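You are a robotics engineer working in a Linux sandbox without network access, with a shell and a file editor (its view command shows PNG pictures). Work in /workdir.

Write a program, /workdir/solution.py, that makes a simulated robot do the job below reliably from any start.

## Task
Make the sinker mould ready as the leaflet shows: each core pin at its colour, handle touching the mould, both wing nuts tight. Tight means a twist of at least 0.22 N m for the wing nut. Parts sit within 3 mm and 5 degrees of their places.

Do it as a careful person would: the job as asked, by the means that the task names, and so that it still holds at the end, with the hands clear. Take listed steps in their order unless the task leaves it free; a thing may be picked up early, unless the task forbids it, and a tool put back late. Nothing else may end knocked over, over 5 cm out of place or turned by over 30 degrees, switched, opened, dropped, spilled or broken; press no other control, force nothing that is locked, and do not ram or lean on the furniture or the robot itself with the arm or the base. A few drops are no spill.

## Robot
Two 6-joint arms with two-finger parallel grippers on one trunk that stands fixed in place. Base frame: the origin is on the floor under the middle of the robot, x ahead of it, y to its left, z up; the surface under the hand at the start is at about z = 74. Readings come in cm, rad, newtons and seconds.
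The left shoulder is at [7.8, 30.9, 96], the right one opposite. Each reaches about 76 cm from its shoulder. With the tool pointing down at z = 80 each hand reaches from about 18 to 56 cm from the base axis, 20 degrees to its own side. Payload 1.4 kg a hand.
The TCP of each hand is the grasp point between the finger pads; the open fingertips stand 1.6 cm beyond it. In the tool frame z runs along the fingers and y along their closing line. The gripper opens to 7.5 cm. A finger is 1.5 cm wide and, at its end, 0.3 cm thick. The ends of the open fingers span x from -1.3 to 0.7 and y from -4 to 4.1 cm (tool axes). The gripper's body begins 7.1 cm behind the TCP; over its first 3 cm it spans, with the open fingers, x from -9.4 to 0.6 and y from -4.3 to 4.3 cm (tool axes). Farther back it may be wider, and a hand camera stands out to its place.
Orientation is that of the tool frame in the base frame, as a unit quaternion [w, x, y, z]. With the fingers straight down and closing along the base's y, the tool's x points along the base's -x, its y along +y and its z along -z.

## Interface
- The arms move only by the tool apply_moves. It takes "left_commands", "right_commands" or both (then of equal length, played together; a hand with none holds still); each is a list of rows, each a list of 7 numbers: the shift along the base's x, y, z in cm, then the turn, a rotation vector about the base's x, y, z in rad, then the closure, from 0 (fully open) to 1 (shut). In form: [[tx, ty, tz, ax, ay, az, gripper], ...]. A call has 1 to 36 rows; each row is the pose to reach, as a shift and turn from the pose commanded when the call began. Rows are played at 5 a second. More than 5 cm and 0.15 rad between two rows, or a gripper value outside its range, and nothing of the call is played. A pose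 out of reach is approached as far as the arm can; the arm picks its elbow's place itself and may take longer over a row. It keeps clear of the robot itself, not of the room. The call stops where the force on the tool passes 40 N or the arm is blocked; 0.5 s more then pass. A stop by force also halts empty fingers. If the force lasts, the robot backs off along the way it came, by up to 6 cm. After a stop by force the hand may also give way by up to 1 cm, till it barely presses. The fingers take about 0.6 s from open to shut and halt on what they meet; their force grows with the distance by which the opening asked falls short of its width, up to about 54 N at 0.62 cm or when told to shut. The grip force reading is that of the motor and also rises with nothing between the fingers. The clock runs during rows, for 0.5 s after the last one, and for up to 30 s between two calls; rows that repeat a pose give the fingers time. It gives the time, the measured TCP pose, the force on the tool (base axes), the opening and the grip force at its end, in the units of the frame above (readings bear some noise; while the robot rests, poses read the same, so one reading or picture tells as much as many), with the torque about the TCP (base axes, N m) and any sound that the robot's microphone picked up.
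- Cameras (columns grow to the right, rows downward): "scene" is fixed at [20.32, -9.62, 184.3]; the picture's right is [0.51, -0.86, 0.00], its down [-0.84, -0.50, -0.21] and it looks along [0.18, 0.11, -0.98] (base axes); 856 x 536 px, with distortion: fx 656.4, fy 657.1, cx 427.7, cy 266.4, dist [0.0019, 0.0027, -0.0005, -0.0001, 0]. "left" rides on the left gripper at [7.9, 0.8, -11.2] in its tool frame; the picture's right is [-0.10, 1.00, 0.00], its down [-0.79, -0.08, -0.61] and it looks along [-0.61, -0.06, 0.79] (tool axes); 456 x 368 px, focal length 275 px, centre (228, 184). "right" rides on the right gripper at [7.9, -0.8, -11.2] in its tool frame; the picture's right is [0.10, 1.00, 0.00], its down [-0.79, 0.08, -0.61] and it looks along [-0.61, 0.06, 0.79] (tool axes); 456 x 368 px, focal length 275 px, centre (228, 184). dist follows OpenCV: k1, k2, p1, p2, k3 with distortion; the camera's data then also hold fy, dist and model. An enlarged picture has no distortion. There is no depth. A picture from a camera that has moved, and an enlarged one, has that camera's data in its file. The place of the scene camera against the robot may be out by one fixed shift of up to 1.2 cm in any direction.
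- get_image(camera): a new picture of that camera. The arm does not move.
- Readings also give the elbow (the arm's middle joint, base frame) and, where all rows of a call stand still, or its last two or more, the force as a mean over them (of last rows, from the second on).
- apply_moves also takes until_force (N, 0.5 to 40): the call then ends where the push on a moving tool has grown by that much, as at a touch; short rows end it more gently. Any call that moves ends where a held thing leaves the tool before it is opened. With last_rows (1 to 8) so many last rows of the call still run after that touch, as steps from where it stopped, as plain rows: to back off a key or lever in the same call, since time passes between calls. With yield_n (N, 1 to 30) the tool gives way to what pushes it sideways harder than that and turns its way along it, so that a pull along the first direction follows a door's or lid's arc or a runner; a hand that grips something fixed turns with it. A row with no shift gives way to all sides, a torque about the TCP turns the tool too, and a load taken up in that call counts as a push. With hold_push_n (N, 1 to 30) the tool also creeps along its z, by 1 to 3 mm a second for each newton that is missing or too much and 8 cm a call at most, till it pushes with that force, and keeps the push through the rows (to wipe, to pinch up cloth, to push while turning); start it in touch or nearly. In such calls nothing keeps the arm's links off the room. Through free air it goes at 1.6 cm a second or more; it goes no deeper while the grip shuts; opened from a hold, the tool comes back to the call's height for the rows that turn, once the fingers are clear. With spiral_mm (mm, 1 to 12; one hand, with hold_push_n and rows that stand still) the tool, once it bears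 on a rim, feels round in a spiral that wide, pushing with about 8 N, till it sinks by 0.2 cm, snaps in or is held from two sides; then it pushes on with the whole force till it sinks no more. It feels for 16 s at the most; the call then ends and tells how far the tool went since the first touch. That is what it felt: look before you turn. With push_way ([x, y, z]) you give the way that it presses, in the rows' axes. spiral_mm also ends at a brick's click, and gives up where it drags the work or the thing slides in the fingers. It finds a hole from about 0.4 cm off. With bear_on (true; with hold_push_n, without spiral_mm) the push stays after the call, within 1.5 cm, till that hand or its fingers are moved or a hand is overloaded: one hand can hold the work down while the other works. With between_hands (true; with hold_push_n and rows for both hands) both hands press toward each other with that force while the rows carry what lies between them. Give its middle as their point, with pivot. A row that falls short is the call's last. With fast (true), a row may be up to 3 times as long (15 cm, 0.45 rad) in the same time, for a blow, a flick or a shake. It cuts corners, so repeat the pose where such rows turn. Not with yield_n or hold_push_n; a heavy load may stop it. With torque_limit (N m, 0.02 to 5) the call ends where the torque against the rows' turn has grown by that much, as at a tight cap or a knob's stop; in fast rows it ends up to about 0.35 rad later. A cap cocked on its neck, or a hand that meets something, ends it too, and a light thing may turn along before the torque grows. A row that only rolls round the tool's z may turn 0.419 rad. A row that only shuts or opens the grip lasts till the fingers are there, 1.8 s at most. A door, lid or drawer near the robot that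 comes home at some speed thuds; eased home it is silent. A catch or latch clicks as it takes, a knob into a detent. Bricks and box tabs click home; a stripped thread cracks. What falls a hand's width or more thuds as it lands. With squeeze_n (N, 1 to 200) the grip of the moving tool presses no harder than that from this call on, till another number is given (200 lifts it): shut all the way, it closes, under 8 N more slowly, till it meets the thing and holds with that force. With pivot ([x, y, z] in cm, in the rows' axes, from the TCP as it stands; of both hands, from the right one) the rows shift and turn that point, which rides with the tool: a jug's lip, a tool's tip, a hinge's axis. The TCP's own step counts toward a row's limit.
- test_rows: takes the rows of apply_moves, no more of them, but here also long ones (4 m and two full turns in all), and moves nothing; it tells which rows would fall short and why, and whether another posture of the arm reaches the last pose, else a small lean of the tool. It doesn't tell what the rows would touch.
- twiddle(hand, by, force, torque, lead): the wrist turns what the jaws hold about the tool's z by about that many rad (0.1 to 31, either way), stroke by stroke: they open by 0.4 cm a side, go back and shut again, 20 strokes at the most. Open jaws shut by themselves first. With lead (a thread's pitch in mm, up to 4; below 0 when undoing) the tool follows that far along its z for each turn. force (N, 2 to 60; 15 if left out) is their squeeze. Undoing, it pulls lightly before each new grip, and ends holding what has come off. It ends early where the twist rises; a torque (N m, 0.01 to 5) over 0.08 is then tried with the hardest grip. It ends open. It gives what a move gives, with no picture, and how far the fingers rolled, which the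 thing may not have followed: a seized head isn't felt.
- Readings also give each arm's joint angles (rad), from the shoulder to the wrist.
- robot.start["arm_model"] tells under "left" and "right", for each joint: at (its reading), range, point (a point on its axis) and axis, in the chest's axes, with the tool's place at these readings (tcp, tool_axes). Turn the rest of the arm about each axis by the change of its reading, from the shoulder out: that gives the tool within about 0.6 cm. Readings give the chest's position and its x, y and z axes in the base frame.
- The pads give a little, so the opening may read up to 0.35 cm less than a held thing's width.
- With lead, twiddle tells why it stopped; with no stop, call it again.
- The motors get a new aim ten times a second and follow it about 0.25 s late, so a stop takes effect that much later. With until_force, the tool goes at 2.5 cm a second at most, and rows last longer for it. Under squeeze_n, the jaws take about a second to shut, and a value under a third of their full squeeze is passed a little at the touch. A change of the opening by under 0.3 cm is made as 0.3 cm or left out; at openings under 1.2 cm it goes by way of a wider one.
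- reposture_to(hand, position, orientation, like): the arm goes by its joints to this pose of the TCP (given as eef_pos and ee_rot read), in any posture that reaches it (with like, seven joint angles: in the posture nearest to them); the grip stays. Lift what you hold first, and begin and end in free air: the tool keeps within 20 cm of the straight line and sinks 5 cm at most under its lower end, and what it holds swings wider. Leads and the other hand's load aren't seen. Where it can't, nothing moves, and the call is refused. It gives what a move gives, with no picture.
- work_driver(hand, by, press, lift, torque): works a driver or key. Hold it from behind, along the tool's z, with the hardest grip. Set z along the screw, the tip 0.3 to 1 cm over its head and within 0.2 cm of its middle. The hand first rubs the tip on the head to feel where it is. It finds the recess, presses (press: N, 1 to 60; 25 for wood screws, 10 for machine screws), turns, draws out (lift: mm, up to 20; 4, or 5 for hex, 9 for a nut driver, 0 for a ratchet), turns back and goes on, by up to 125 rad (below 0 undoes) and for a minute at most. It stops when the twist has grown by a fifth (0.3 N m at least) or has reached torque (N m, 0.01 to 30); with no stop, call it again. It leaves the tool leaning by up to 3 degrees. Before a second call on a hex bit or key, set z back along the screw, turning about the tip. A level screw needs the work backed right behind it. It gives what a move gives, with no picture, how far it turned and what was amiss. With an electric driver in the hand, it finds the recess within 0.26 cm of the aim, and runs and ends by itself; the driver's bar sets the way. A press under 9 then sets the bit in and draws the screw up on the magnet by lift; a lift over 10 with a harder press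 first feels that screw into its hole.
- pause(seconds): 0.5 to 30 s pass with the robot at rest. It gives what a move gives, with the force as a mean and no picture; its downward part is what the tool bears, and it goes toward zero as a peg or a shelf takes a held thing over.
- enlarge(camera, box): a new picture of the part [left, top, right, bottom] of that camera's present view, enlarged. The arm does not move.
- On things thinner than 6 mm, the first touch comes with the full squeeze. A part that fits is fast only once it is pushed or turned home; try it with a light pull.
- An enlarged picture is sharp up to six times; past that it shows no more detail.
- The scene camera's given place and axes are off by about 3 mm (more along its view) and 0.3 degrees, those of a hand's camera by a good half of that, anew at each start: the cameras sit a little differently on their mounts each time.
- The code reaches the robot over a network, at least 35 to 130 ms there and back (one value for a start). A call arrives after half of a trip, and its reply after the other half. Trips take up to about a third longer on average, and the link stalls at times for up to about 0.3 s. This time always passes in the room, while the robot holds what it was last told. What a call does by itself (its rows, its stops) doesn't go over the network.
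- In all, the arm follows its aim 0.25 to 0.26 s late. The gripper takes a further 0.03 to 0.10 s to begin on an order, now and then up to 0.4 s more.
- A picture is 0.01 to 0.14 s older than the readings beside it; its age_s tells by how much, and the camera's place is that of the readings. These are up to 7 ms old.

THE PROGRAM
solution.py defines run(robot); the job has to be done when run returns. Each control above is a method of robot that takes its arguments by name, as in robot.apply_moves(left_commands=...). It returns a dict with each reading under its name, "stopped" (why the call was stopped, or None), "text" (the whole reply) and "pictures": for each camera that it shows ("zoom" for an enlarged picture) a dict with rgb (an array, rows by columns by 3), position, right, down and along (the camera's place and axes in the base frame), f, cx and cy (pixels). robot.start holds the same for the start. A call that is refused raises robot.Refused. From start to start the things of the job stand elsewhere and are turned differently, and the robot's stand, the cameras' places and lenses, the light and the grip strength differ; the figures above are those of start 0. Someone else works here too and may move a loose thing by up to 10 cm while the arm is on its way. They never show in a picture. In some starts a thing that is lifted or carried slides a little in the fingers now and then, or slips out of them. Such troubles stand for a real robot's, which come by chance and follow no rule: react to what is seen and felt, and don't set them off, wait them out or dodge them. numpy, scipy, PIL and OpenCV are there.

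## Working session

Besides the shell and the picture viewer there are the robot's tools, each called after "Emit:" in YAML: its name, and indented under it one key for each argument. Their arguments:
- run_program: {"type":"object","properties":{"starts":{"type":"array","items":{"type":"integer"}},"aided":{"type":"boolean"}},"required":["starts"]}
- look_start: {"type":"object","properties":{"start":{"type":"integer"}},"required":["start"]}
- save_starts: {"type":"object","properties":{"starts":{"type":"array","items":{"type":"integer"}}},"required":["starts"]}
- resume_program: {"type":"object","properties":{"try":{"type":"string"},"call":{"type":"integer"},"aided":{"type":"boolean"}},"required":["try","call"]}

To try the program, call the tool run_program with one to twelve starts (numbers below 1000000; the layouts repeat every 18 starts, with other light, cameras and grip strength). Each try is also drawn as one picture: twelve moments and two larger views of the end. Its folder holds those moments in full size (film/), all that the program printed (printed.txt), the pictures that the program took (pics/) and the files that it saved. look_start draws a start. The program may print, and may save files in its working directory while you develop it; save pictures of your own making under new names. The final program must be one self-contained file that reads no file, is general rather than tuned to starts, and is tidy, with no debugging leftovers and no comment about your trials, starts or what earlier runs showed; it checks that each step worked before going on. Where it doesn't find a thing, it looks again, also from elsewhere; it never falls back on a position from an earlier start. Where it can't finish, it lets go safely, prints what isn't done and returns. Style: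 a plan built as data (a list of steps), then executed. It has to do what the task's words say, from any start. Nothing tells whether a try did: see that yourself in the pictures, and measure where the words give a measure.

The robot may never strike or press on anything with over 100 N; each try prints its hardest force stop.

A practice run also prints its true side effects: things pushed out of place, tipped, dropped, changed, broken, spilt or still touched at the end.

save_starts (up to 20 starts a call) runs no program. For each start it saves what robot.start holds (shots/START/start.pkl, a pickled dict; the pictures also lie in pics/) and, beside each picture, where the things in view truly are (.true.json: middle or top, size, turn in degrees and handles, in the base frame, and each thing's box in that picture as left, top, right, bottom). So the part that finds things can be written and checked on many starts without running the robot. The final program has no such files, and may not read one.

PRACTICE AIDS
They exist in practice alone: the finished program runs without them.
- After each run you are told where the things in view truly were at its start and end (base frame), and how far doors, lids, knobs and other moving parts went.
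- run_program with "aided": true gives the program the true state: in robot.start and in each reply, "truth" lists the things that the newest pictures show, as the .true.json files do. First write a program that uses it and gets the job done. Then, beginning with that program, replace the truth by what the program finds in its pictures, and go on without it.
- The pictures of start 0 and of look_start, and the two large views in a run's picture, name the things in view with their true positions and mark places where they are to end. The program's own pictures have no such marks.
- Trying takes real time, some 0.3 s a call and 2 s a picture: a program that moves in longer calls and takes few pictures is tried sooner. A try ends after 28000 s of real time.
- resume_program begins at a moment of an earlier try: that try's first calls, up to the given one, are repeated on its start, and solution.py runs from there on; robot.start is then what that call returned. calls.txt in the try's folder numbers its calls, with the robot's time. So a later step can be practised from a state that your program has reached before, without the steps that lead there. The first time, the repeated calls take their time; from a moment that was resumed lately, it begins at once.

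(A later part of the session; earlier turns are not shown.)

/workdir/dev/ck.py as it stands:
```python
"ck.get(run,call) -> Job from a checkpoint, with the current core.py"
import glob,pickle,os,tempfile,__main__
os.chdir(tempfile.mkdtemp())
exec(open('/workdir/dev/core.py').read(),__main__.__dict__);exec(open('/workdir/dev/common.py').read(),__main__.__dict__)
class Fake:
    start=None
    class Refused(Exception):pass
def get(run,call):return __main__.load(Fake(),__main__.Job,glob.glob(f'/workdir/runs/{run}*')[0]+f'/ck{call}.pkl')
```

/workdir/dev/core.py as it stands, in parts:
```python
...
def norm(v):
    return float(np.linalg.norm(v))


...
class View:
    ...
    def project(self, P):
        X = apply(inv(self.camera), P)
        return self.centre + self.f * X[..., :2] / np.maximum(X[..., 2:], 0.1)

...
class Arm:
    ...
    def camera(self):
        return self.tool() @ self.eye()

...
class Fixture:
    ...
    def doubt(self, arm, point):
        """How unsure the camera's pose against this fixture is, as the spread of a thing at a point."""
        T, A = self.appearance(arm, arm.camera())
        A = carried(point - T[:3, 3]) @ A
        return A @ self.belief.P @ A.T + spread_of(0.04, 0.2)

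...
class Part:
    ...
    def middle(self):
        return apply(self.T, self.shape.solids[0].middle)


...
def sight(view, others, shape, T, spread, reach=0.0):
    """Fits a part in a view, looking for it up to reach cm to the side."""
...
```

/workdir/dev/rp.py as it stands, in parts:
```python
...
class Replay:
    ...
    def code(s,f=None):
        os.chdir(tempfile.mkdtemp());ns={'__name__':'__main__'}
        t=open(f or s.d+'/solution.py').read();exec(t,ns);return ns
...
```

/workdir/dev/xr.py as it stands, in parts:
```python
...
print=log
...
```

View /tmp/m1.png

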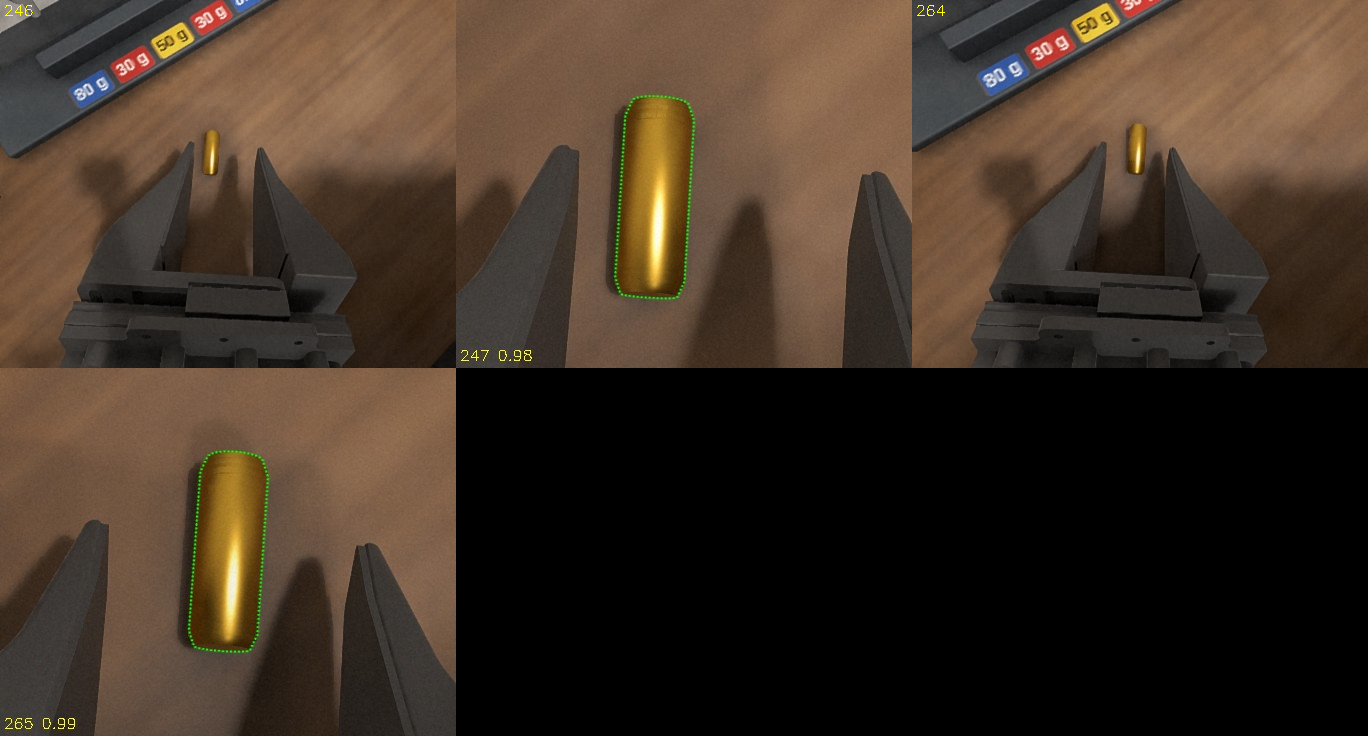

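View /tmp/m.png

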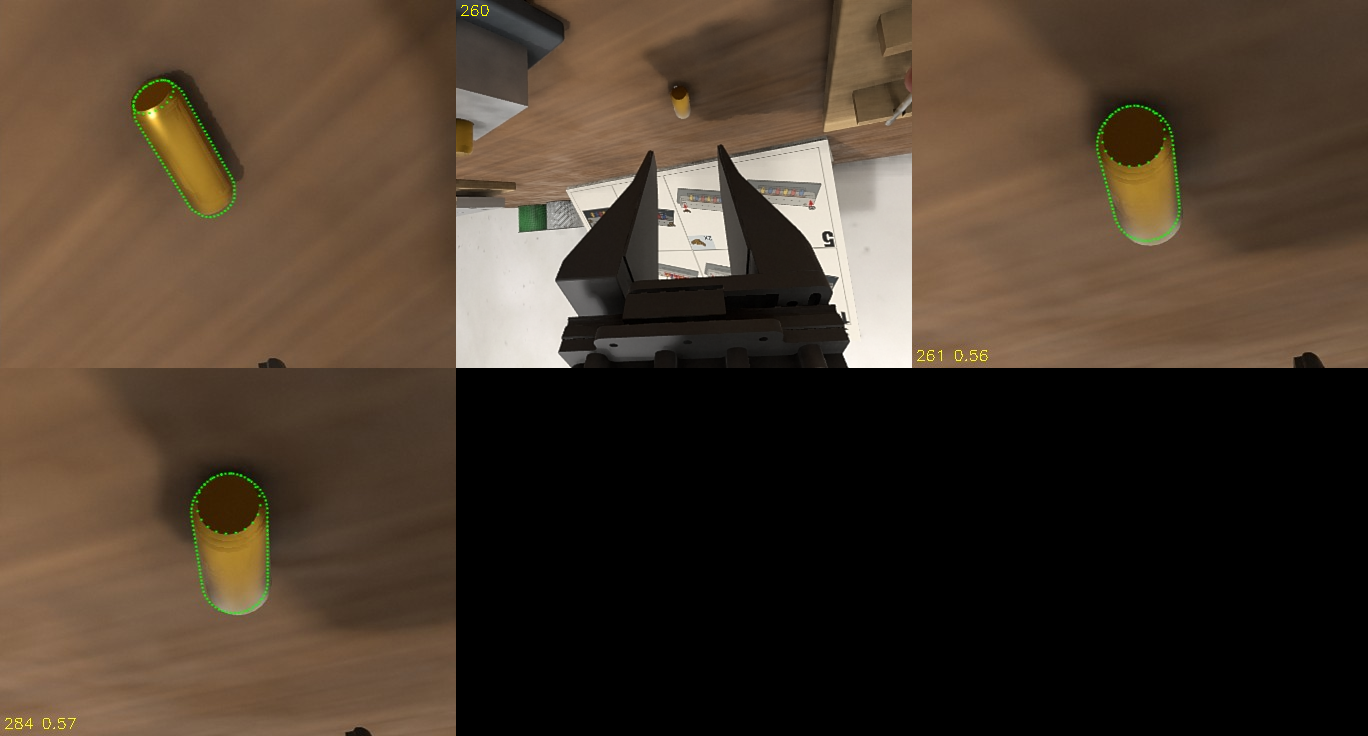

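View /workdir/runs/048_start148/film/09_595s.png

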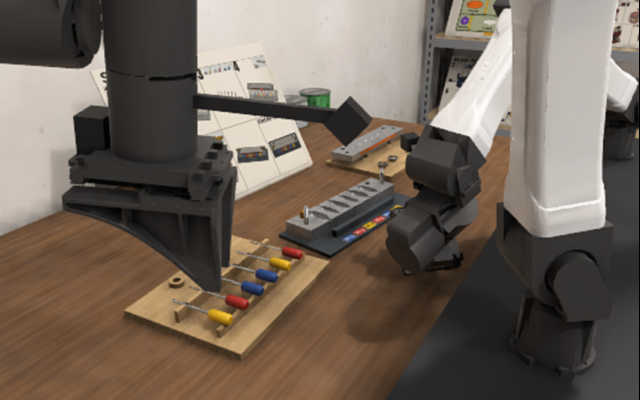

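```bash
cd /workdir/dev; cat p30_vision.py
```

```text
# ---------------------------------------------------------------- model-based vision

# What an edge looks like from outside to inside, over the channels red, green, blue, yellowness, colourfulness.
ANY, BRIGHT, DARK = np.zeros(5), vec(0.6, 0.6, 0.6, 0, 0), vec(-0.6, -0.6, -0.6, 0, 0)
BRASS, GREY, COLOUR = vec(0, 0, 0, 1, 0), vec(0, 0, 0.5, -1, -0.5), vec(0, 0, 0, 0, 1)


class Solid:
    """A convex piece. With a look, its outline counts as an edge of the shape."""

    def __init__(self, points, look=None):
        self.points, self.look = np.asarray(points, float), look
        self.planes = np.unique(np.round(ConvexHull(self.points).equations, 4), axis=0)
        self.middle = (self.points.max(0) + self.points.min(0)) / 2
        self.radius = np.linalg.norm(self.points - self.middle, axis=1).max()

    def blocks(self, eye, ray, far, grow):
        """Which of the rays from the eye enter the piece before they are `far` long."""
        to = self.middle - eye
        hit = to @ to - (ray @ to) ** 2 < (self.radius + abs(grow)) ** 2
        if hit.any():
            rate = ray[hit] @ self.planes[:, :3].T
            t = (grow - self.planes[:, 3] - self.planes[:, :3] @ eye) / np.where(abs(rate) < 1e-9, 1e-9, rate)
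            enter, leave = np.where(rate < 0, t, -1e9).max(1), np.where(rate >= 0, t, 1e9).min(1)
            hit[hit] = (enter < leave) & (enter < far[hit]) & (leave > 0)
        return hit

    def distance(self, P):
        """A lower bound of the points' distances from the piece, below 0 inside it."""
        return (P @ self.planes[:, :3].T + self.planes[:, 3]).max(-1)


def box(x, y, z, look=None):
    return Solid([(a, b, c) for a in x for b in y for c in z], look)


def turned(profile, at=(0, 0, 0), axis=EZ, look=None, n=32):
    """A body of revolution from (height, radius) pairs."""
    R = turn_between(EZ, axis)
    angles = np.arange(n) * 2 * math.pi / n
    return Solid([at + R @ vec(r * math.cos(a), r * math.sin(a), h) for h, r in profile for a in angles], look)


def line(a, b, faces, inward=(0, 0, 0), look=ANY, weight=1.0, step=0.3):
    """Edge samples as rows: point, tangent, the normals of two faces, the inward side, look, weight."""
    a, b = np.array(a, float), np.array(b, float)
    n = max(2, round(norm(b - a) / step))
    return [np.r_[a + (b - a) * (i + 0.5) / n, unit(b - a), faces[0], faces[-1], inward, look, weight] for i in range(n)]


def ring(middle, r, look=ANY, weight=1.0, n=20, normal=EZ):
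    """Edge samples round a level circle."""
    outs = [vec(math.cos(a), math.sin(a), 0) for a in (np.arange(n) + 0.5) * 2 * math.pi / n]
    return [np.r_[middle + r * out, np.cross(EZ, out), normal, normal, -r * out, look, weight] for out in outs]


class Shape:
    """A rigid thing: convex pieces, and edges marked on them."""

    def __init__(self, solids, marks=()):
        self.solids, self.marks = solids, np.array(marks).reshape(-1, 21)
        self.points = np.vstack([s.points for s in solids])
        self.radius = np.linalg.norm(self.points, axis=1).max()

    def blocks(self, T, eye, P, grow):
        ray = (P - eye) @ T[:3, :3]
        far, eye = np.linalg.norm(ray, axis=1), apply(inv(T), eye)
        return np.any([s.blocks(eye, ray / far[:, None], far - 0.05, grow) for s in self.solids], axis=0)

    def distances(self, T, P, limit=2.0):
        """The points' distances from the shape, up to a limit."""
        P, result = apply(inv(T), P), np.full(len(P), limit)
        for s in self.solids:
            near = ((P - s.middle) ** 2).sum(1) < (s.radius + limit) ** 2
            if near.any():
                result[near] = np.minimum(result[near], s.distance(P[near]))
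        return result


class View:
    """A picture, with the camera's frame in whatever frame the fit is made."""

    def __init__(self, picture, camera):
        self.rgb, self.f, self.centre = picture['rgb'], picture['f'], vec(picture['cx'], picture['cy'])
        self.camera = camera
        self.size = vec(*self.rgb.shape[1::-1])
        c = cv2.GaussianBlur(self.rgb.astype(np.float32), (0, 0), 0.8)
        r, g, b = cv2.split(c)
        wood = float(np.clip(np.median((g[::8, ::8] + 1) / (b[::8, ::8] + 1)), 1.3, 2.0))
        self.channels = [r, g, b, 1.5 * (g - wood * b), np.maximum(np.maximum(r, g), b) - np.minimum(np.minimum(r, g), b)]

    def moved(self, camera):
        other = copy.copy(self)
        other.camera = camera
        return other

    def project(self, P):
        X = apply(inv(self.camera), P)
        return self.centre + self.f * X[..., :2] / np.maximum(X[..., 2:], 0.1)

    def ray(self, pixel):
        pixel = np.asarray(pixel, float)
        return np.concatenate([(pixel - self.centre) / self.f, np.ones(pixel.shape[:-1] + (1,))], -1) @ self.camera[:3, :3].T

    def on_level(self, pixel, z):
        ray, eye = self.ray(pixel), self.camera[:3, 3]
        return eye + ray * (z - eye[2]) / np.minimum(ray[..., 2:], -1e-3)

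    def inside(self, pixel, margin=3):
        return ((pixel > margin) & (pixel < self.size - margin)).all(-1)

    def feature(self, look):
        return sum(float(w) * c for w, c in zip(look, self.channels))

    def sample(self, pixel):
        """The channels at an array (a, b, 2) of picture points."""
        at = (pixel - 0.5).astype(np.float32)
        return np.stack([cv2.remap(c, at, None, cv2.INTER_LINEAR, borderMode=cv2.BORDER_REPLICATE) for c in self.channels], -1)


def outline(view, solid, T, spacing=4.0):
    """Points on a convex piece's outline, with the picture's inward normals there."""
    u = view.project(apply(T, solid.points))
    hull = cv2.convexHull(u.astype(np.float32), returnPoints=False).ravel()
    hull = np.r_[hull, hull[0]]
    side = np.diff(u[hull], axis=0)
    run = np.r_[0, np.cumsum(np.linalg.norm(side, axis=1) + 1e-9)]
    count = int(np.clip(run[-1] / spacing, 12, 140))
    s = (np.arange(count) + 0.5) * run[-1] / count
    i = np.searchsorted(run, s) - 1
    t = ((s - run[i]) / (run[i + 1] - run[i]))[:, None]
    return solid.points[hull[i]] * (1 - t) + solid.points[hull[i + 1]] * t, unit(side[i])[:, ::-1] * (-1, 1)


def edges(view, shape, T, others=()):
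    """The shape's edge points that show: in its own frame, with picture normals, looks and weights."""
    eye = view.camera[:3, 3]
    own_eye = apply(inv(T), eye)
    found = [np.zeros((0, 11))]
    if len(shape.marks):
        M = shape.marks
        back = unit(own_eye - M[:, :3])
        M = M[np.maximum((back * M[:, 6:9]).sum(1), (back * M[:, 9:12]).sum(1)) > 0.12]
        M = M[~shape.blocks(T, eye, apply(T, M[:, :3]), -0.06)]
        u, along, inward = (view.project(apply(T, M[:, :3] + 0.01 * d)) for d in (0, M[:, 3:6], M[:, 12:15]))
        n = unit(along - u)[:, ::-1] * (1, -1)
        found.append(np.c_[M[:, :3], n * np.where((n * (inward - u)).sum(1) < 0, -1, 1)[:, None], M[:, 15:]])
    for solid in shape.solids:
        if solid.look is not None:
            P, n = outline(view, solid, T)
            free = np.ones(len(P), bool)
            for other in shape.solids:
                if other is not solid:
                    far = np.linalg.norm(P - own_eye, axis=1) + (1e3 if other.look is solid.look else 0.05)
                    free &= ~other.blocks(own_eye, unit(P - own_eye), far, 0.02)
            found.append(np.c_[P, n, np.tile(solid.look, (len(P), 1)), np.ones(len(P))][free])
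    E = np.vstack(found)
    E = E[view.inside(view.project(apply(T, E[:, :3])))]
    for other, frame_of_other in others:
        E = E[~other.blocks(frame_of_other, eye, apply(T, E[:, :3]), 0.07)]
    return E


def contrast(slope, look):
    """How strongly the slopes (point, step, channel) show edges of the points' looks."""
    signed = np.maximum((slope * look[:, None]).sum(-1), 0)
    return np.where(look.any(1)[:, None], signed, np.linalg.norm(slope[..., :3], axis=-1))


def seek(view, u, n, look, reach):
    """For each edge point, the offset along its normal to the best edge within reach, and that edge's strength."""
    step = max(0.5, reach / 12)
    k = np.arange(-reach - 2 * step, reach + 2.01 * step, step)
    along = n[:, ::-1] * (1, -1)
    profile = sum(view.sample(u[:, None] + k[None, :, None] * n[:, None] + j * along[:, None]) for j in (-1.5, 0, 1.5)) / 3
    m = contrast(profile[:, 2:] - profile[:, :-2], look) / math.sqrt(2 * step)
    k = k[2:-2]
    a, b, c = m[:, :-2], m[:, 1:-1], m[:, 2:]
    score = (b > a) * (b >= c) * b * np.exp(-0.5 * (k / (0.7 * reach)) ** 2)
    best = np.arange(len(u)), score.argmax(1)
    a, b, c = a[best], b[best], c[best]
    return k[best[1]] + step * np.clip(0.5 * (a - c) / np.minimum(a - 2 * b + c, -1e-6), -0.5, 0.5), b * (score[best] > 0)


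def motion(view, T, E):
    """How far each edge point moves along its normal, in pixels, for a nudge of T."""
    P = apply(T, E[:, :3])
    X = apply(inv(view.camera), P)
    g = np.c_[E[:, 3:5], -(E[:, 3:5] * X[:, :2]).sum(1) / X[:, 2]] * (view.f / X[:, 2:]) @ view.camera[:3, :3].T
    return np.c_[g, np.cross(P - T[:3, 3], g)]


Fit = namedtuple('Fit', 'T quality count information pull')


def fit(views, shape, T, spread, others=(), reaches=(8, 5, 3, 2, 2), start=None, bloom=0.01):
    """Fits the shape's pose to the views. spread is the covariance of the nudge from T that is thought likely,
    and bloom the pixels by which the shape may look too large or too small all round.

    quality is the share of the edge points that found an edge where they belong; information and pull are the
    normal equations of the pictures alone, for a nudge of the fitted pose."""
    prior, expected = np.linalg.inv(spread), T
    T = T if start is None else start
    for reach in reaches:
        seen = []
        for view in views:
            E = edges(view, shape, T, others)
            if len(E):
                u = view.project(apply(T, E[:, :3]))
                offset, strength = seek(view, u, E[:, 3:5], E[:, 5:10], reach)
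                seen.append((view, E, u + offset[:, None] * E[:, 3:5], strength))
        if not seen:
            return Fit(expected, 0.0, 0, np.zeros((6, 6)), np.zeros(6))
        strength = np.concatenate([s[3] for s in seen])
        weight = np.concatenate([s[1][:, 10] for s in seen])
        outward = np.concatenate([((m - view.project(T[:3, 3])) * E[:, 3:5]).sum(1) for view, E, m, _ in seen])
        outward = outward / max(abs(outward).max(), 1)
        for _ in range(4):
            r = np.concatenate([((m - view.project(apply(T, E[:, :3]))) * E[:, 3:5]).sum(1) for view, E, m, _ in seen])
            J = np.vstack([motion(view, T, E) for view, E, _, _ in seen])
            w = weight * np.minimum(strength / 12, 1) / (1 + (r / (0.35 * reach)) ** 2) ** 2 * min(1, 150 / len(r))
            K = np.c_[J, bloom * np.ones(len(r)), 10 * bloom * outward, r]
            N = K.T @ (K * w[:, None])
            N = N - N[:, 6:8] @ np.linalg.solve(N[6:8, 6:8] + np.eye(2), N[6:8])
            H, g = N[:6, :6], N[:6, 8]
            step = np.linalg.solve(H + prior, g + prior @ gap(expected, T))
            T, g = nudge(T, step), g - H @ step
    good = (abs(r) < 0.5 * reaches[-1]) & (strength > 4)
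    return Fit(T, float(weight @ good / weight.sum()), int(good.sum()), H, g)


def spread_of(shift, turn, R=np.eye(3)):
    """Covariance of a nudge from its standard deviations (cm, degrees) along the axes R."""
    S = np.zeros((6, 6))
    S[:3, :3] = R[:3, :3] @ np.diag(np.ones(3) * np.square(shift)) @ R[:3, :3].T
    S[3:, 3:] = R[:3, :3] @ np.diag(np.ones(3) * np.square(np.radians(turn))) @ R[:3, :3].T
    return S


def slide(view, shape, T, reach, others=(), step=1.0):
    """The pose, shifted across the view by up to reach pixels, at which the shape's edges match best, and a score."""
    E = edges(view, shape, T, others)
    if len(E) < 8:
        return T, 0.0
    E = E[np.linspace(0, len(E) - 1, min(len(E), 120)).astype(int)]
    u = view.project(apply(T, E[:, :3]))
    k = np.arange(-reach, reach + 0.01, step)
    grid = np.stack(np.meshgrid(k, k), -1).reshape(-1, 2)
    at, across = u[:, None] + grid, E[:, None, 3:5] * max(1.0, 0.75 * step)
    score = E[:, 10] @ np.minimum(contrast(view.sample(at + across) - view.sample(at - across), E[:, 5:10]), 30) / E[:, 10].sum()
    best = (score * (1 - 0.1 * (grid ** 2).sum(1) / reach ** 2)).argmax()
    depth = apply(inv(view.camera), apply(T, E[:, :3]))[:, 2].mean()
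    return nudge(T, np.r_[view.camera[:3, :2] @ grid[best] * depth / view.f, 0, 0, 0]), float(score[best])
```

```bash
cd /workdir/dev; ./S 048_start15[1-4] | grep -v UNSETT | cut -c1-200 | awk '/^==/{p=($2!="048_start151"&&$2!="048_start153")} p' | head -90; W=200 N=14 ./L 048_start146 514 535 '> pick|  fix'; W=200 N=30 ./L 048_start147 215 300 '> pick|  fix'
```

```text
== 048_start152 1093 calls 1406s
  (rec3) 119:mw (SURP3,drag3,check3) 188:ld 
  210 INJECT {'dowel': 1, 'pin': 1, 'washer': 1, 'top': 0}
   234:rd 
  268 DROPPED dowel -0.2 [64.09  9.06 79.45] [-5.15 17.85  2.45]
   268:dd 
  268 right dowel in its hole: the held thing left the tool
   (rec1) 278:rd (set_d1) 
   359:mw 359:1 414:2 
  438 apply_moves heard: thud
  440 DROPPED red pin 0.23 [49.12 23.59 86.54] [-18.86   2.26   9.54]
   440:dd 
  440 red pin in groove 2: the held thing left the tool
   (rec1) 450:2 496:3 536:4 579:5 627:6 671:tw 671:to 
   (set_d1) 
  733 DROPPED top 0.55 [37.69  2.67 85.4 ] [ 2.68 -7.98  8.4 ]
   733:dd 
  733 top on the mould: the held thing left the tool
   (rec5) 769:to 
  803 apply_moves stopped in row 8 (right hand): the held thing left the tool; the commanded pose is now the mea
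  803 top on the mould: stopped in row 8 (right hand): the held thing left the tool; the commanded pose is now the measured one
   (rec1,SURP1) 
  883 top on the mould: the mould could not be found
   887:to (rec1) 
  928 top on the mould: the top is not where it was
   (SURP1) 
  1004 top on the mould: the mould could not be found
   1008:to (rec1,regri1) 
  1074 top on the mould: neither arm can bring the top to its place
   1078:to (rec1) 
  1087 top on the mould: the blue pin is not where it was
  1093 Not done: top on the mould; clamp board in its place; left washer on its stud; right washer on its stud; left nut on its stud; right nut on
== 048_start154 1063 calls 1247s
  (rec3) 119:mw (SURP2,drag2,check2) 163:ld 
  183 INJECT {'dowel': 0, 'washer': 0, 'nut': 0, 'top': 0}
  187 DROPPED dowel 0.18 [47.69 12.08 86.61] [-17.22   0.62   9.61]
   187:dd 
  187 left dowel in its hole: the held thing left the tool
   (rec1) 197:ld 272:rd (set_d1) 
   373:mw 373:1 422:2 467:3 519:4 
   593:5 654:6 
   702:tw 702:to 
  735 DROPPED top 0.55 [ 49.84 -18.88  85.35] [13.67  4.    8.35]
   735:dd 
  735 top on the mould: the held thing left the tool
   (rec1) 743:to (rec3) 
  798 top on the mould: not as it should be: blue pin in groove 5; yellow pin in groove 6
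   802:5 
   (set_d1) 
   891:6 (check1) 965:to 
  980 top on the mould: neither arm can bring the top to its place
   984:to 
  993 top on the mould: neither arm can bring the top to its place
   (check1) 1007:to 
  1022 top on the mould: neither arm can bring the top to its place
   1026:to 
  1038 top on the mould: neither arm can bring the top to its place
   1042:to 
  1057 top on the mould: neither arm can bring the top to its place
  1063 Not done: top on the mould; clamp board in its place; left washer on its stud; right washer on its stud; left nut on its stud; right nut on
[514 506s]   sight q 0.86 n 44 [-0.04  0.04 -0.01] [ 0.2  2.2 -0.9] sd [0.09 0.02 0.09]
[514 506s]   sight q 0.86 n 44 [-0.03  0.04 -0.01] [ 0.3  2.  -0.8] sd [0.09 0.02 0.09]
[514 506s] < miss red pin [-0.04 -0.04 -0.01][-2.2  0.2 -0.9] [([1.56, -1.22, 0.0], 0, 0)] 
[514 506s] CHECKPOINT before blue pin in groove 5
[514 507s] < plan_route blue pin [47.8 29.9 76.8] tilt 89 yaw -88 left cost 2.1 lean 24 w 1.4 open 3.8 rel 2.8 goal lean 0 goal lean 23 stop None 
[517 510s]   sight q 0.75 n 62 [ 0.03 -0.05 -0.06] [ 0.  -0.5  0.1] sd [0.08 0.01 0.07]
[517 510s]   sight q 0.79 n 65 [ 0.11 -0.05 -0.13] [ 0.2 -0.7  0.2] sd [0.27 0.01 0.25]
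[522 513s]   sight q 0.66 n 51 [ 0.01  0.03 -0.02] [-0.3 -0.3  0.3] sd [0.09 0.01 0.07]
[522 513s]   sight q 0.71 n 55 [ 0.15  0.02 -0.12] [-0.3 -0.6  0.4] sd [0.3  0.01 0.22]
[525 515s]   sight q 0.54 n 37 [ 0.01 -0.02 -0.  ] [-0.1 -0.2 -0. ] sd [0.1  0.01 0.07]
[525 515s]   sight q 0.54 n 37 [ 0.16 -0.02 -0.08] [-0.2 -0.6  0.1] sd [0.32 0.01 0.21]
[531 526s] recognise [47.84 29.83 76.71] -> ('blue pin', array([47.87, 29.81, 76.49]), 88, 92) cpu 2.9
[531 526s] < refind None 
[531 526s] X pick Trouble('the blue pin is not where it was')
[215 274s] recognise [53.93 -5.06 84.18] -> ('dowel', array([53.94, -7.49, 74.47]), 90, -172) cpu 3.0
[215 274s] < refind None cpu 3
[215 274s] < recover None cpu 3
[215 274s] CHECKPOINT before right dowel in its hole
[215 312s] < plan_route dowel [53.9 -7.5 74.5] tilt 90 yaw -172 right cost 9.5 lean 46 w 1.0 open 3.4 rel 1.8 goal lean 0 goal lean 44 stop None cpu 10
[220 318s]   sight q 0.45 n 50 [0.14 0.01 0.07] [ 0.  -0.1  0.2] sd [0.01 0.07 0.04]
[220 319s]   sight q 0.54 n 59 [0.12 0.11 0.03] [-0.1  0.3  0.2] sd [0.05 0.33 0.15]
[226 335s] recognise [53.95 -7.47 74.47] -> ('dowel', array([53.91, -7.49, 74.44]), 91, 9) cpu 3.1
[226 335s] < refind None cpu 3
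[226 335s] X pick Trouble('the dowel is not where it was')
[226 335s] right dowel in its hole: the dowel is not where it was
[230 337s] < recover None 
[240 344s] < check_fixtures [46.06 -5.88] -93.3 [([44.0, -5.6, 77.1], -92.0)] 
[240 344s] CHECKPOINT before right dowel in its hole
[240 519s] < plan_route dowel [53.9 -7.6 74.4] tilt 91 yaw 9 right cost 5.6 lean 24 w 2.8 open 5.2 rel 4.2 goal lean 0 goal lean 4 stop [ 32.  -18.   74.5] cpu 61
[243 528s]   sight q 0.60 n 78 [-0.04  0.11  0.02] [ 0.  -0.2 -0. ] sd [0.09 0.02 0.09]
[243 528s]   sight q 0.63 n 81 [ 0.02  0.12 -0.05] [ 0.  -0.6 -0. ] sd [0.25 0.06 0.25]
[249 531s]   sight q 0.61 n 77 [-0.03  0.21  0.03] [ 0.  -0.2  0.1] sd [0.08 0.02 0.07]
[249 531s]   sight q 0.64 n 80 [ 0.03  0.23 -0.02] [ 0.1 -0.4  0.2] sd [0.26 0.07 0.21]
[257 534s]   sight q 0.57 n 71 [ 0.01 -0.03 -0.01] [-0.1 -0.2 -0. ] sd [0.09 0.02 0.06]
[257 535s]   sight q 0.65 n 80 [ 0.09 -0.02 -0.07] [-0.1 -1.   0.2] sd [0.27 0.07 0.19]
[263 538s]   sight q 0.73 n 69 [-0.04  0.   -0.02] [ 0.3 -1.8 -0.8] sd [0.04 0.01 0.07]
[263 538s]   sight q 0.98 n 89 [-0.05 -0.02  0.01] [ 0.7  2.8 -0.4] sd [0.14 0.02 0.22]
[263 538s] < pick w 2.67 held [ 0.27 -0.02  1.34] vs plan [-0.02 -0.02  0.06  0.01  0.04 -0.01] 
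[266 541s]   sight q 0.57 n 51 [-0.03  0.01  0.04] [-0.  -1.1 -0.2] sd [0.12 0.02 0.2 ]
[266 542s]   sight q 0.97 n 85 [-0.04 -0.01  0.03] [  0.7 -11.7   0.3] sd [0.19 0.03 0.31]
[275 547s]   sight q 0.98 n 123 [ 0.3  -0.15  0.  ] [ 0.8 -4.4 -0. ] sd [0.03 0.01 0.11]
[275 547s] < set_down ['dowel [ 32.1 -18.2  74.5] tilt 91 yaw 0'] 
[275 563s] < plan_route dowel [ 32.1 -18.2  74.5] tilt 91 yaw 0 right cost 9.5 lean 46 w 1.0 open 3.4 rel 1.8 goal lean 0 goal lean 45 stop None cpu 11
[278 568s]   sight q 0.38 n 42 [-0.01  0.02  0.12] [-0.7  0.  -0.1] sd [0.01 0.06 0.03]
```

```bash
cd /workdir/dev; cat rp.py; cat t37.py | head -30; grep -h -B3 "is not where it was" ../runs/04[2-7]*/log.txt | grep -E "recognise|X pick" | cut -c1-150 | head -60
```

```text
"replay: R=Replay(run); ns=R.code() (that run's code); R.go(ns,from_call,to_call). Pictures and replies are the recorded ones."
import glob,os,json,pickle,cv2,numpy as np,tempfile
class End(BaseException):pass
def pic(f):
    d=json.load(open(f[:-4]+'.json'));d['rgb']=cv2.imread(f)[...,::-1].copy();return d
class Replay:
    class Refused(Exception):pass
    def __init__(s,run):
        s.d=glob.glob(f'/workdir/runs/{run}*')[0];s.rec=pickle.load(open(s.d+'/rec.pkl','rb'))
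        P=sorted((f for f in glob.glob(s.d+'/pics/*.png') if '/000_' not in f),key=lambda f:int(os.path.basename(f).split('_')[0]))
        s.files=dict(zip([i for i,r in enumerate(s.rec) if r[0] in('get_image','enlarge')],P));s.i=0;s.end=len(s.rec)
        for n in('apply_moves','get_image','enlarge','reposture_to','pause','twiddle'):setattr(s,n,lambda n=n,**k:s.call(n,k))
    def call(s,n,k):
        if s.i>=s.end or s.rec[s.i][0]!=n:print('replay ends at',s.i,n);raise End
        r=dict(s.rec[s.i][2],text='')
        if s.i in s.files:r['pictures']={k['camera'] if n=='get_image' else 'zoom':pic(s.files[s.i])}
        s.i+=1;return r
    def code(s,f=None):
        os.chdir(tempfile.mkdtemp());ns={'__name__':'__main__'}
        t=open(f or s.d+'/solution.py').read();exec(t,ns);return ns
    def go(s,ns,a=0,b=None):
        s.i=a;s.end=b or len(s.rec);n=int(s.d.split('start')[1]);f=s.d+'/start.pkl'
        s.start=pickle.load(open(f if os.path.exists(f) else f'/workdir/shots/{n}/start.pkl','rb'))
        if a:s.start=dict(s.start,time_s=1.);open('/workdir/dev/resume.txt','w').write(f'{os.path.basename(s.d)}/ck{a}.pkl')
        if s.rec[0][2].get('truth'):s.start['truth']=s.rec[max(a-1,0)][2]['truth']
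        import __main__;__main__.__dict__.update({k:v for k,v in ns.items() if isinstance(v,type)})
        try:ns['run'](s)
        except End:pass
"bare board: sketch search and fit in the pictures of 046_start139 (read camera poses)"
import ck,json,glob,os
from __main__ import *
import __main__ as M
d='/workdir/runs/046_start139';calls=open(d+'/calls.txt').read().split('\n')
P=sorted((f for f in glob.glob(d+'/pics/*.png') if '/000_' not in f),key=lambda f:int(os.path.basename(f).split('_')[0]))
idx=[i+1 for i,l in enumerate(calls) if 'get_image' in l or 'enlarge' in l][-len(P):]
for c in (838,840,842,844,846,848,850):
    f=P[idx.index(c)];j=json.load(open(f[:-4]+'.json'));j['rgb']=cv2.imread(f)[...,::-1].copy()
    U,_,V=np.linalg.svd(np.array([j['right'],j['down'],j['along']]).T);v=View(j,frame(j['position'],U@V))
    eye=nudge(ck.get('047_start139',869).arms['right'].lens,np.zeros(6));tool=v.camera@inv(eye);g=make_gripper(0.)
    hid=cv2.dilate(silhouette(v,g,tool),np.ones((7,7)))
    free=lambda x,y:(x>32)&(np.hypot(x-47,y+12)>18)&(np.hypot(x-61,y-20)>18)
    for n in('clamp board','bare board'):
        s,T=sketch_search(v,hid,SKETCHES[n],TABLE,free)
        F=M._sight(v,[(g,tool)],BARE_BOARD if n[0]=='b' else CLAMP_BOARD,T,spread_of(2,4),1.5)
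        M.builtins.print(c,n,round(s,2),T[:2,3],round(deg(yaw_of(T))),round(F.quality,2),F.count,F.T[:3,3])
[198 268s] recognise [63.17 35.54 77.21] -> ('dowel', array([63.95, 35.78, 76.61]), 1, 4) cpu 2.5
[198 268s] X pick Trouble('the dowel is not where it was')
[218 283s] recognise [63.22 35.78 77.23] -> ('dowel', array([63.92, 35.79, 76.62]), 0, 4) cpu 2.5
[218 283s] X pick Trouble('the dowel is not where it was')
[841 755s] recognise [ 45.38 -52.61  73.96] -> ('nut', array([ 44.57, -52.52,  74.53]), 1, 75) cpu 3.8
[841 755s] X pick Trouble('the nut is not where it was')
[742 663s] recognise [ 34.94 -22.12  73.96] -> ('nut', array([ 35.41, -22.33,  74.53]), 2, -133) cpu 4.1
[742 663s] X pick Trouble('the nut is not where it was')
[844 666s] recognise [ 36.27 -38.46  74.79] -> ('nut', array([ 36.38, -37.93,  74.8 ]), 89, -157) cpu 4.0
[844 666s] X pick Trouble('the nut is not where it was')
[970 839s] recognise [ 39.33 -36.97  73.96] -> ('nut', array([ 37.88, -37.6 ,  74.53]), 2, -144) cpu 4.2
[970 839s] X pick Trouble('the nut is not where it was')
[1013 878s] recognise [ 41.07 -28.49  74.95] -> ('nut', array([ 41.04, -28.49,  74.95]), 127, -102) cpu 3.2
[1013 878s] X pick Trouble('the nut is not where it was')
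```

```bash
cd /workdir/dev; cat > t39.py <<'E'
"observe: quality and plain outline share, for true and for displaced poses"
import sys,re,rp,builtins,numpy as np
def one(run,a,b):
    R=rp.Replay(run);ns=R.code();g=type('G',(),ns);B=ns['Bench'];obs=B.observe;sight=ns['_sight'];sp=ns['spread_of']
    def outlined(view,others,shape,T,s):
        E=ns['edges'](view,shape,T,others)
        if not len(E):return 0
        o,st=ns['seek'](view,view.project(ns['apply'](T,E[:,:3])),E[:,3:5],0*E[:,5:10],3)
        return float(np.mean((abs(o)<1.5)&(st>s)))
    def observe(s,arm,part,reach=0.7):
        V=[];cu=s.close_up
        s.close_up=lambda *x:(V.append(cu(*x)),V[-1])[1]
        T0,S0=part.T,part.spread+part.anchor.doubt(arm,part.middle())
        ok=obs(s,arm,part,reach);del s.close_up
        view,others=V[0];out=[]
        d=part.shape.radius*0.3+1.9
        for k,off in enumerate([np.zeros(3)]+[view.camera[:3,:2]@np.array(v) for v in((d,0),(-d,0),(0,-d))]):
            T=ns['shifted'](T0,off);seen=sight(view,others,part.shape,T,S0,reach)
            if seen.quality<0.75:
                w=sight(view,others,part.shape,T,S0+sp(0.4,2),reach+0.7);seen=w if w.quality>seen.quality+0.12 else seen
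            same=k and np.linalg.norm(seen.T[:3,3]-part.T[:3,3])<0.8
            out.append('     same     ' if same else f'{seen.quality:.2f} {outlined(view,others,part.shape,seen.T,4):.2f} {outlined(view,others,part.shape,seen.T,8):.2f} n{seen.count:<3}')
        builtins.print(run[-3:],R.i,part.name[:8].ljust(8),int(ok),' | '.join(out),flush=True)
        return ok
    B.observe=observe
    R.go(ns,a,b)
for x in sys.argv[1:]:
    run,a,b=x.split(',');one(run,int(a),int(b))
E
./r t39.py 048_start146,514,526 048_start147,215,221 048_start147,240,258 048_start151,258,262 048_start149,236,245 2>&1 | grep -E '^[0-9]{3} |Error' &
./r t39.py 048_start153,$(grep -m1 -oP '^\[\K\d+(?= \d+s\] CHECKPOINT before left washer)' ../runs/048_start153/log.txt),2000 2>&1 | grep -E '^[0-9]{3} |Error' | head -24 > /tmp/o2; wait; cat /tmp/o2
```

```text
146 517 blue pin 1 0.75 0.94 0.94 n62  | 0.00 0.08 0.05 n0   | 0.00 0.06 0.00 n0   | 0.00 0.00 0.00 n0  
146 522 blue pin 1 0.66 0.92 0.92 n51  | 0.00 0.05 0.05 n0   | 0.00 0.11 0.04 n0   | 0.00 0.00 0.00 n0  
146 525 blue pin 0 0.54 0.86 0.86 n37  | 0.00 0.09 0.02 n0   | 0.00 0.03 0.00 n0   | 0.00 0.00 0.00 n0  
147 220 dowel    0 0.45 0.68 0.50 n50  | 0.18 0.27 0.18 n8   | 0.00 0.00 0.00 n0   | 0.14 0.15 0.06 n15 
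147 243 dowel    1 0.60 0.94 0.89 n78  |      same      |      same      | 0.00 0.00 0.00 n0  
147 249 dowel    1 0.61 0.89 0.85 n77  | 0.27 0.34 0.34 n34  | 0.34 0.33 0.31 n42  | 0.00 0.00 0.00 n0  
147 257 dowel    1 0.57 0.94 0.91 n71  | 0.24 0.33 0.31 n30  | 0.40 0.41 0.41 n49  | 0.00 0.00 0.00 n0  
151 261 dowel    0 0.53 0.78 0.52 n61  | 0.00 0.00 0.00 n0   | 0.00 0.00 0.00 n0   | 0.13 0.24 0.10 n14 
149 239 dowel    0 0.48 0.51 0.49 n38  | 0.00 0.00 0.00 n0   | 0.23 0.23 0.21 n26  | 0.00 0.00 0.00 n0  
153 1025 washer   1 1.00 1.00 1.00 n80  | 0.12 0.11 0.10 n11  |      same      | 0.00 0.00 0.00 n0  
153 1030 washer   1 0.96 0.97 0.97 n77  | 0.09 0.12 0.09 n8   | 0.21 0.21 0.08 n13  | 0.00 0.00 0.00 n0  
153 1033 washer   1 0.99 0.99 0.99 n78  | 0.24 0.24 0.18 n18  | 0.07 0.07 0.07 n5   | 0.00 0.00 0.00 n0  
153 1081 washer   1 0.78 0.76 0.71 n62  | 0.04 0.04 0.04 n4   | 0.10 0.08 0.02 n9   | 0.00 0.00 0.00 n0  
153 1086 washer   1 0.94 0.94 0.79 n75  | 0.07 0.07 0.07 n5   | 0.06 0.03 0.00 n4   | 0.00 0.00 0.00 n0  
153 1090 washer   1 0.94 0.92 0.67 n74  | 0.06 0.04 0.03 n4   | 0.12 0.14 0.08 n8   | 0.00 0.00 0.00 n0  
153 1132 nut      1 0.91 0.91 0.63 n118 | 0.00 0.00 0.00 n0   | 0.00 0.00 0.00 n0   | 0.09 0.10 0.08 n11 
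153 1136 nut      1 0.80 0.76 0.61 n102 | 0.00 0.00 0.00 n0   | 0.00 0.00 0.00 n0   | 0.07 0.07 0.05 n9  
153 1140 nut      1 0.79 0.72 0.45 n93  | 0.00 0.00 0.00 n0   | 0.00 0.00 0.00 n0   | 0.00 0.00 0.00 n0  
153 1186 nut      1 0.78 0.79 0.69 n92  | 0.00 0.00 0.00 n0   | 0.00 0.00 0.00 n0   | 0.78 0.62 0.38 n7  
153 1190 nut      1 0.84 0.79 0.71 n98  | 0.00 0.00 0.00 n0   | 0.00 0.00 0.00 n0   | 0.70 0.50 0.30 n7  
153 1193 nut      1 0.89 0.83 0.62 n102 | 0.00 0.02 0.02 n0   | 0.00 0.05 0.00 n0   | 0.73 0.55 0.09 n8  
```

```bash
cd /workdir/dev; cat ed.py; ls -d ../runs/04[2-8]* | while read d; do n=${d##*start}; echo -n "$(basename $d):$((n%18)):$(ls $d/ck*.pkl 2>/dev/null | wc -l) "; done; echo; grep -h "< plan_route" ../runs/04[2-7]*/log.txt | awk '{for(i=1;i<=NF;i++){if($i=="lean"&&!a){a=$(i+1)}}; print $5,a,$(NF-(($NF=="None")?2:0)); a=""}' | awk '{print $1}' | sort | uniq -c; grep -h "< plan_route" ../runs/04[2-7]*/log.txt | grep -v "stop None" | cut -c1-170 | head -40
```

```text
def sub(f,a,b,n=1):
    f='/workdir/dev/'+f;s=open(f).read();assert a in s,(f,a);open(f,'w').write(s.replace(a,b,n))
def cut(f,a,b,new):
    "replace from a up to (not including) b"
    f='/workdir/dev/'+f;s=open(f).read();i=s.index(a);j=s.index(b,i+1) if b else len(s);open(f,'w').write(s[:i]+new+s[j:])
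042_start18:0:17 042_start20:2:17 042_start26:8:17 042_start28:10:17 042_start29:11:17 042_start30:12:19 042_start32:14:17 042_start33:15:19 042_start4:4:16 042_start5:5:17 043_start100:10:17 043_start101:11:17 043_start102:12:18 043_start103:13:19 043_start104:14:17 043_start105:15:18 043_start106:16:16 043_start107:17:17 043_start108:0:20 043_start109:1:17 043_start110:2:17 043_start111:3:16 044_start108:0:4 045_start112:4:16 045_start113:5:17 045_start114:6:18 045_start115:7:17 045_start116:8:17 045_start117:9:17 045_start124:16:18 045_start125:17:16 045_start126:0:17 045_start127:1:17 045_start128:2:17 045_start144:0:18 046_start129:3:0 046_start130:4:0 046_start131:5:0 046_start132:6:0 046_start133:7:0 046_start134:8:0 046_start135:9:0 046_start136:10:0 046_start137:11:0 046_start138:12:0 046_start139:13:0 046_start140:14:0 047_start139:13:19 047_start141:15:18 047_start157:13:19 047_start175:13:19 048_start146:2:23 048_start147:3:20 048_start148:4:10 048_start149:5:18 048_start150:6:23 048_start151:7:10 048_start152:8:19 048_start153:9:28 048_start154:10:21 048_start193:13:28 
     76 blue
     78 dowel
    113 nut
     76 red
     40 top
     76 washer
     76 yellow
[839 747s] < plan_route nut [ 36.2 -38.6  74.8] tilt 89 yaw -106 right cost 6.4 lean 36 w 4.1 open 6.5 rel 5.5 goal lean 0 goal lean 25 stop [ 30. -18.  74.] 
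[596 540s] < plan_route top [ 56.5 -27.8  76.9] tilt 0 yaw -65 right cost 1.8 lean 0 w 5.6 open 7.5 rel 7.0 goal lean 0 goal lean 0 stop [28. -0. 74.] cpu 4
[853 759s] < plan_route nut [ 52.4 -47.2  75. ] tilt 128 yaw 10 right cost 5.5 lean 8 w 4.1 open 6.5 rel 5.5 goal lean 0 goal lean 32 stop [ 31.53 -18.27  74.83] cpu 17
[883 784s] < plan_route nut [ 31.6 -18.3  74.8] tilt 91 yaw 121 right cost 5.8 lean 25 w 4.1 open 6.5 rel 5.5 goal lean 0 goal lean 38 stop [ 32. -18.  74.] 
[791 711s] < plan_route nut [ 49.8 -50.9  74.6] tilt 2 yaw 13 right cost 3.2 lean 8 w 4.1 open 6.5 rel 5.5 goal lean 0 goal lean 0 stop [ 32. -18.  74.] cpu 5
[915 810s] < plan_route nut [ 47.1 -27.   74.8] tilt 90 yaw -100 right cost 5.3 lean 36 w 4.1 open 6.5 rel 5.5 goal lean 0 goal lean 26 stop [32.  0. 74.] 
[907 751s] < plan_route nut [ 45.7 -36.4  74.8] tilt 45 yaw 22 right cost 3.7 lean 18 w 0.3 open 2.7 rel 1.7 goal lean 0 goal lean 14 stop [ 32. -18.  74.] cpu 8
[894 714s] < plan_route nut [ 49.9 -50.9  74.5] tilt 1 yaw -167 right cost 3.2 lean 8 w 4.1 open 6.5 rel 5.5 goal lean 0 goal lean 0 stop [ 32. -18.  74.] cpu 5
[941 763s] < plan_route nut [ 47.2 -26.9  74.8] tilt 89 yaw -100 right cost 5.4 lean 36 w 4.1 open 6.5 rel 5.5 goal lean 0 goal lean 25 stop [32.  0. 74.] 
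[766 633s] < plan_route nut [ 39.3 -36.6  74.8] tilt 90 yaw -91 right cost 6.5 lean 36 w 4.1 open 6.5 rel 5.5 goal lean 0 goal lean 26 stop [32.  0. 74.] 
[851 720s] < plan_route nut [ 41.  -28.6  75. ] tilt 128 yaw -103 right cost 3.9 lean 24 w 4.1 open 6.5 rel 5.5 goal lean 0 goal lean 0 stop [ 32.47 -17.73  74.83] cpu 17
[883 743s] < plan_route nut [ 32.  -18.   74.8] tilt 90 yaw -60 right cost 5.5 lean 30 w 4.1 open 6.5 rel 5.5 goal lean 0 goal lean 32 stop [ 32. -18.  74.] 
[723 641s] < plan_route nut [ 38.5 -27.   74.5] tilt 2 yaw -131 right cost 3.0 lean 1 w 0.3 open 2.7 rel 1.7 goal lean 0 goal lean 2 stop [32. -0. 74.] cpu 9
[810 716s] < plan_route nut [ 37.9 -39.8  74.8] tilt 89 yaw -65 right cost 5.3 lean 30 w 4.1 open 6.5 rel 5.5 goal lean 0 goal lean 31 stop [32.  0. 74.] 
[802 638s] < plan_route nut [ 36.2 -38.5  74.8] tilt 90 yaw -106 right cost 6.5 lean 36 w 4.1 open 6.5 rel 5.5 goal lean 0 goal lean 26 stop [ 30. -18.  74.] 
[835 655s] < plan_route nut [ 36.3 -38.4  74.8] tilt 90 yaw -106 right cost 6.3 lean 36 w 4.1 open 6.5 rel 5.5 goal lean 0 goal lean 26 stop [ 30. -18.  74.] 
[977 820s] < plan_route nut [ 46.7 -39.5  75. ] tilt 128 yaw -6 right cost 4.2 lean 25 w 4.1 open 6.5 rel 5.5 goal lean 0 goal lean 0 stop [ 31.53 -18.27  74.83] cpu 28
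[1003 841s] < plan_route nut [ 31.6 -18.2  74.8] tilt 90 yaw 120 right cost 4.9 lean 25 w 4.1 open 6.5 rel 5.5 goal lean 0 goal lean 37 stop [ 32. -18.  74.] 
[802 295s] < plan_route nut [ 36.2 -38.5  74.8] tilt 90 yaw -106 right cost 6.5 lean 36 w 4.1 open 6.5 rel 5.5 goal lean 0 goal lean 26 stop [ 30. -18.  74.] 
[641 577s] < plan_route top [ 56.5 -27.8  76.9] tilt 0 yaw -65 right cost 1.8 lean 0 w 5.6 open 7.5 rel 7.0 goal lean 0 goal lean 0 stop [28.  0. 74.] cpu 3
[932 837s] < plan_route nut [ 52.5 -47.1  75. ] tilt 128 yaw 10 right cost 5.5 lean 8 w 4.1 open 6.5 rel 5.5 goal lean 0 goal lean 32 stop [ 31.53 -18.27  74.83] cpu 17
[964 886s] < plan_route nut [ 31.6 -18.7  74.8] tilt 90 yaw 119 right cost 3.4 lean 12 w 1.1 open 3.5 rel 2.5 goal lean 0 goal lean 7 stop [30.38 -0.38 74.83] cpu 16
[997 925s] < plan_route nut [29.8 -0.3 74.8] tilt 90 yaw -135 left cost 6.9 lean 36 w 4.1 open 6.5 rel 5.5 goal lean 0 goal lean 26 stop [30.  0. 74.] cpu 5
[856 722s] < plan_route nut [ 39.4 -36.5  74.9] tilt 90 yaw -90 right cost 6.7 lean 36 w 4.1 open 6.5 rel 5.5 goal lean 0 goal lean 26 stop [32. -0. 74.] cpu 3
[894 758s] < plan_route nut [ 39.9 -36.6  74.5] tilt 1 yaw -94 right cost 4.0 lean 16 w 4.1 open 6.5 rel 5.5 goal lean 0 goal lean 16 stop [32. -0. 74.] cpu 9
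[1002 863s] < plan_route nut [ 41.1 -28.5  75. ] tilt 127 yaw -102 right cost 3.9 lean 24 w 4.1 open 6.5 rel 5.5 goal lean 0 goal lean 0 stop [32.38  0.38 74.83] cpu 17
[1022 906s] < plan_route nut [ 41.  -28.5  74.9] tilt 127 yaw -102 right cost 3.8 lean 24 w 4.1 open 6.5 rel 5.5 goal lean 0 goal lean 0 stop [32.38  0.38 74.83] cpu 18
[1053 940s] < plan_route nut [32.2 -0.1 74.8] tilt 90 yaw -45 right cost 5.1 lean 30 w 4.1 open 6.5 rel 5.5 goal lean 0 goal lean 32 stop [ 32. -18.  74.] cpu 4
[762 687s] < plan_route nut [ 38.6 -26.9  74.5] tilt 2 yaw 49 right cost 3.0 lean 1 w 0.3 open 2.7 rel 1.7 goal lean 0 goal lean 1 stop [32. -0. 74.] cpu 8
[852 750s] < plan_route nut [ 37.9 -39.8  74.8] tilt 89 yaw -65 right cost 5.3 lean 30 w 4.1 open 6.5 rel 5.5 goal lean 0 goal lean 31 stop [32. -0. 74.] 
[911 802s] < plan_route nut [ 36.1 -38.5  74.9] tilt 90 yaw -106 right cost 6.2 lean 36 w 4.1 open 6.5 rel 5.5 goal lean 0 goal lean 26 stop [ 28. -18.  74.] 
[939 846s] < plan_route nut [ 46.5 -39.6  75. ] tilt 128 yaw -6 right cost 4.1 lean 25 w 4.1 open 6.5 rel 5.5 goal lean 0 goal lean 0 stop [ 31.53 -18.27  74.83] cpu 28
[969 880s] < plan_route nut [ 31.6 -18.3  74.8] tilt 91 yaw 120 right cost 5.2 lean 25 w 4.1 open 6.5 rel 5.5 goal lean 0 goal lean 38 stop [ 32. -18.  74.] 
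[792 709s] < plan_route nut [ 36.2 -38.5  74.9] tilt 90 yaw -106 right cost 6.5 lean 36 w 4.1 open 6.5 rel 5.5 goal lean 0 goal lean 26 stop [ 30. -18.  74.] 
[813 723s] < plan_route nut [ 36.2 -38.4  74.8] tilt 90 yaw -106 right cost 6.3 lean 36 w 4.1 open 6.5 rel 5.5 goal lean 0 goal lean 26 stop [ 30. -18.  74.] 
[930 876s] < plan_route nut [ 47.1 -27.   74.8] tilt 88 yaw -100 right cost 5.0 lean 36 w 4.1 open 6.5 rel 5.5 goal lean 0 goal lean 38 stop [ 32. -18.  74.] 
```

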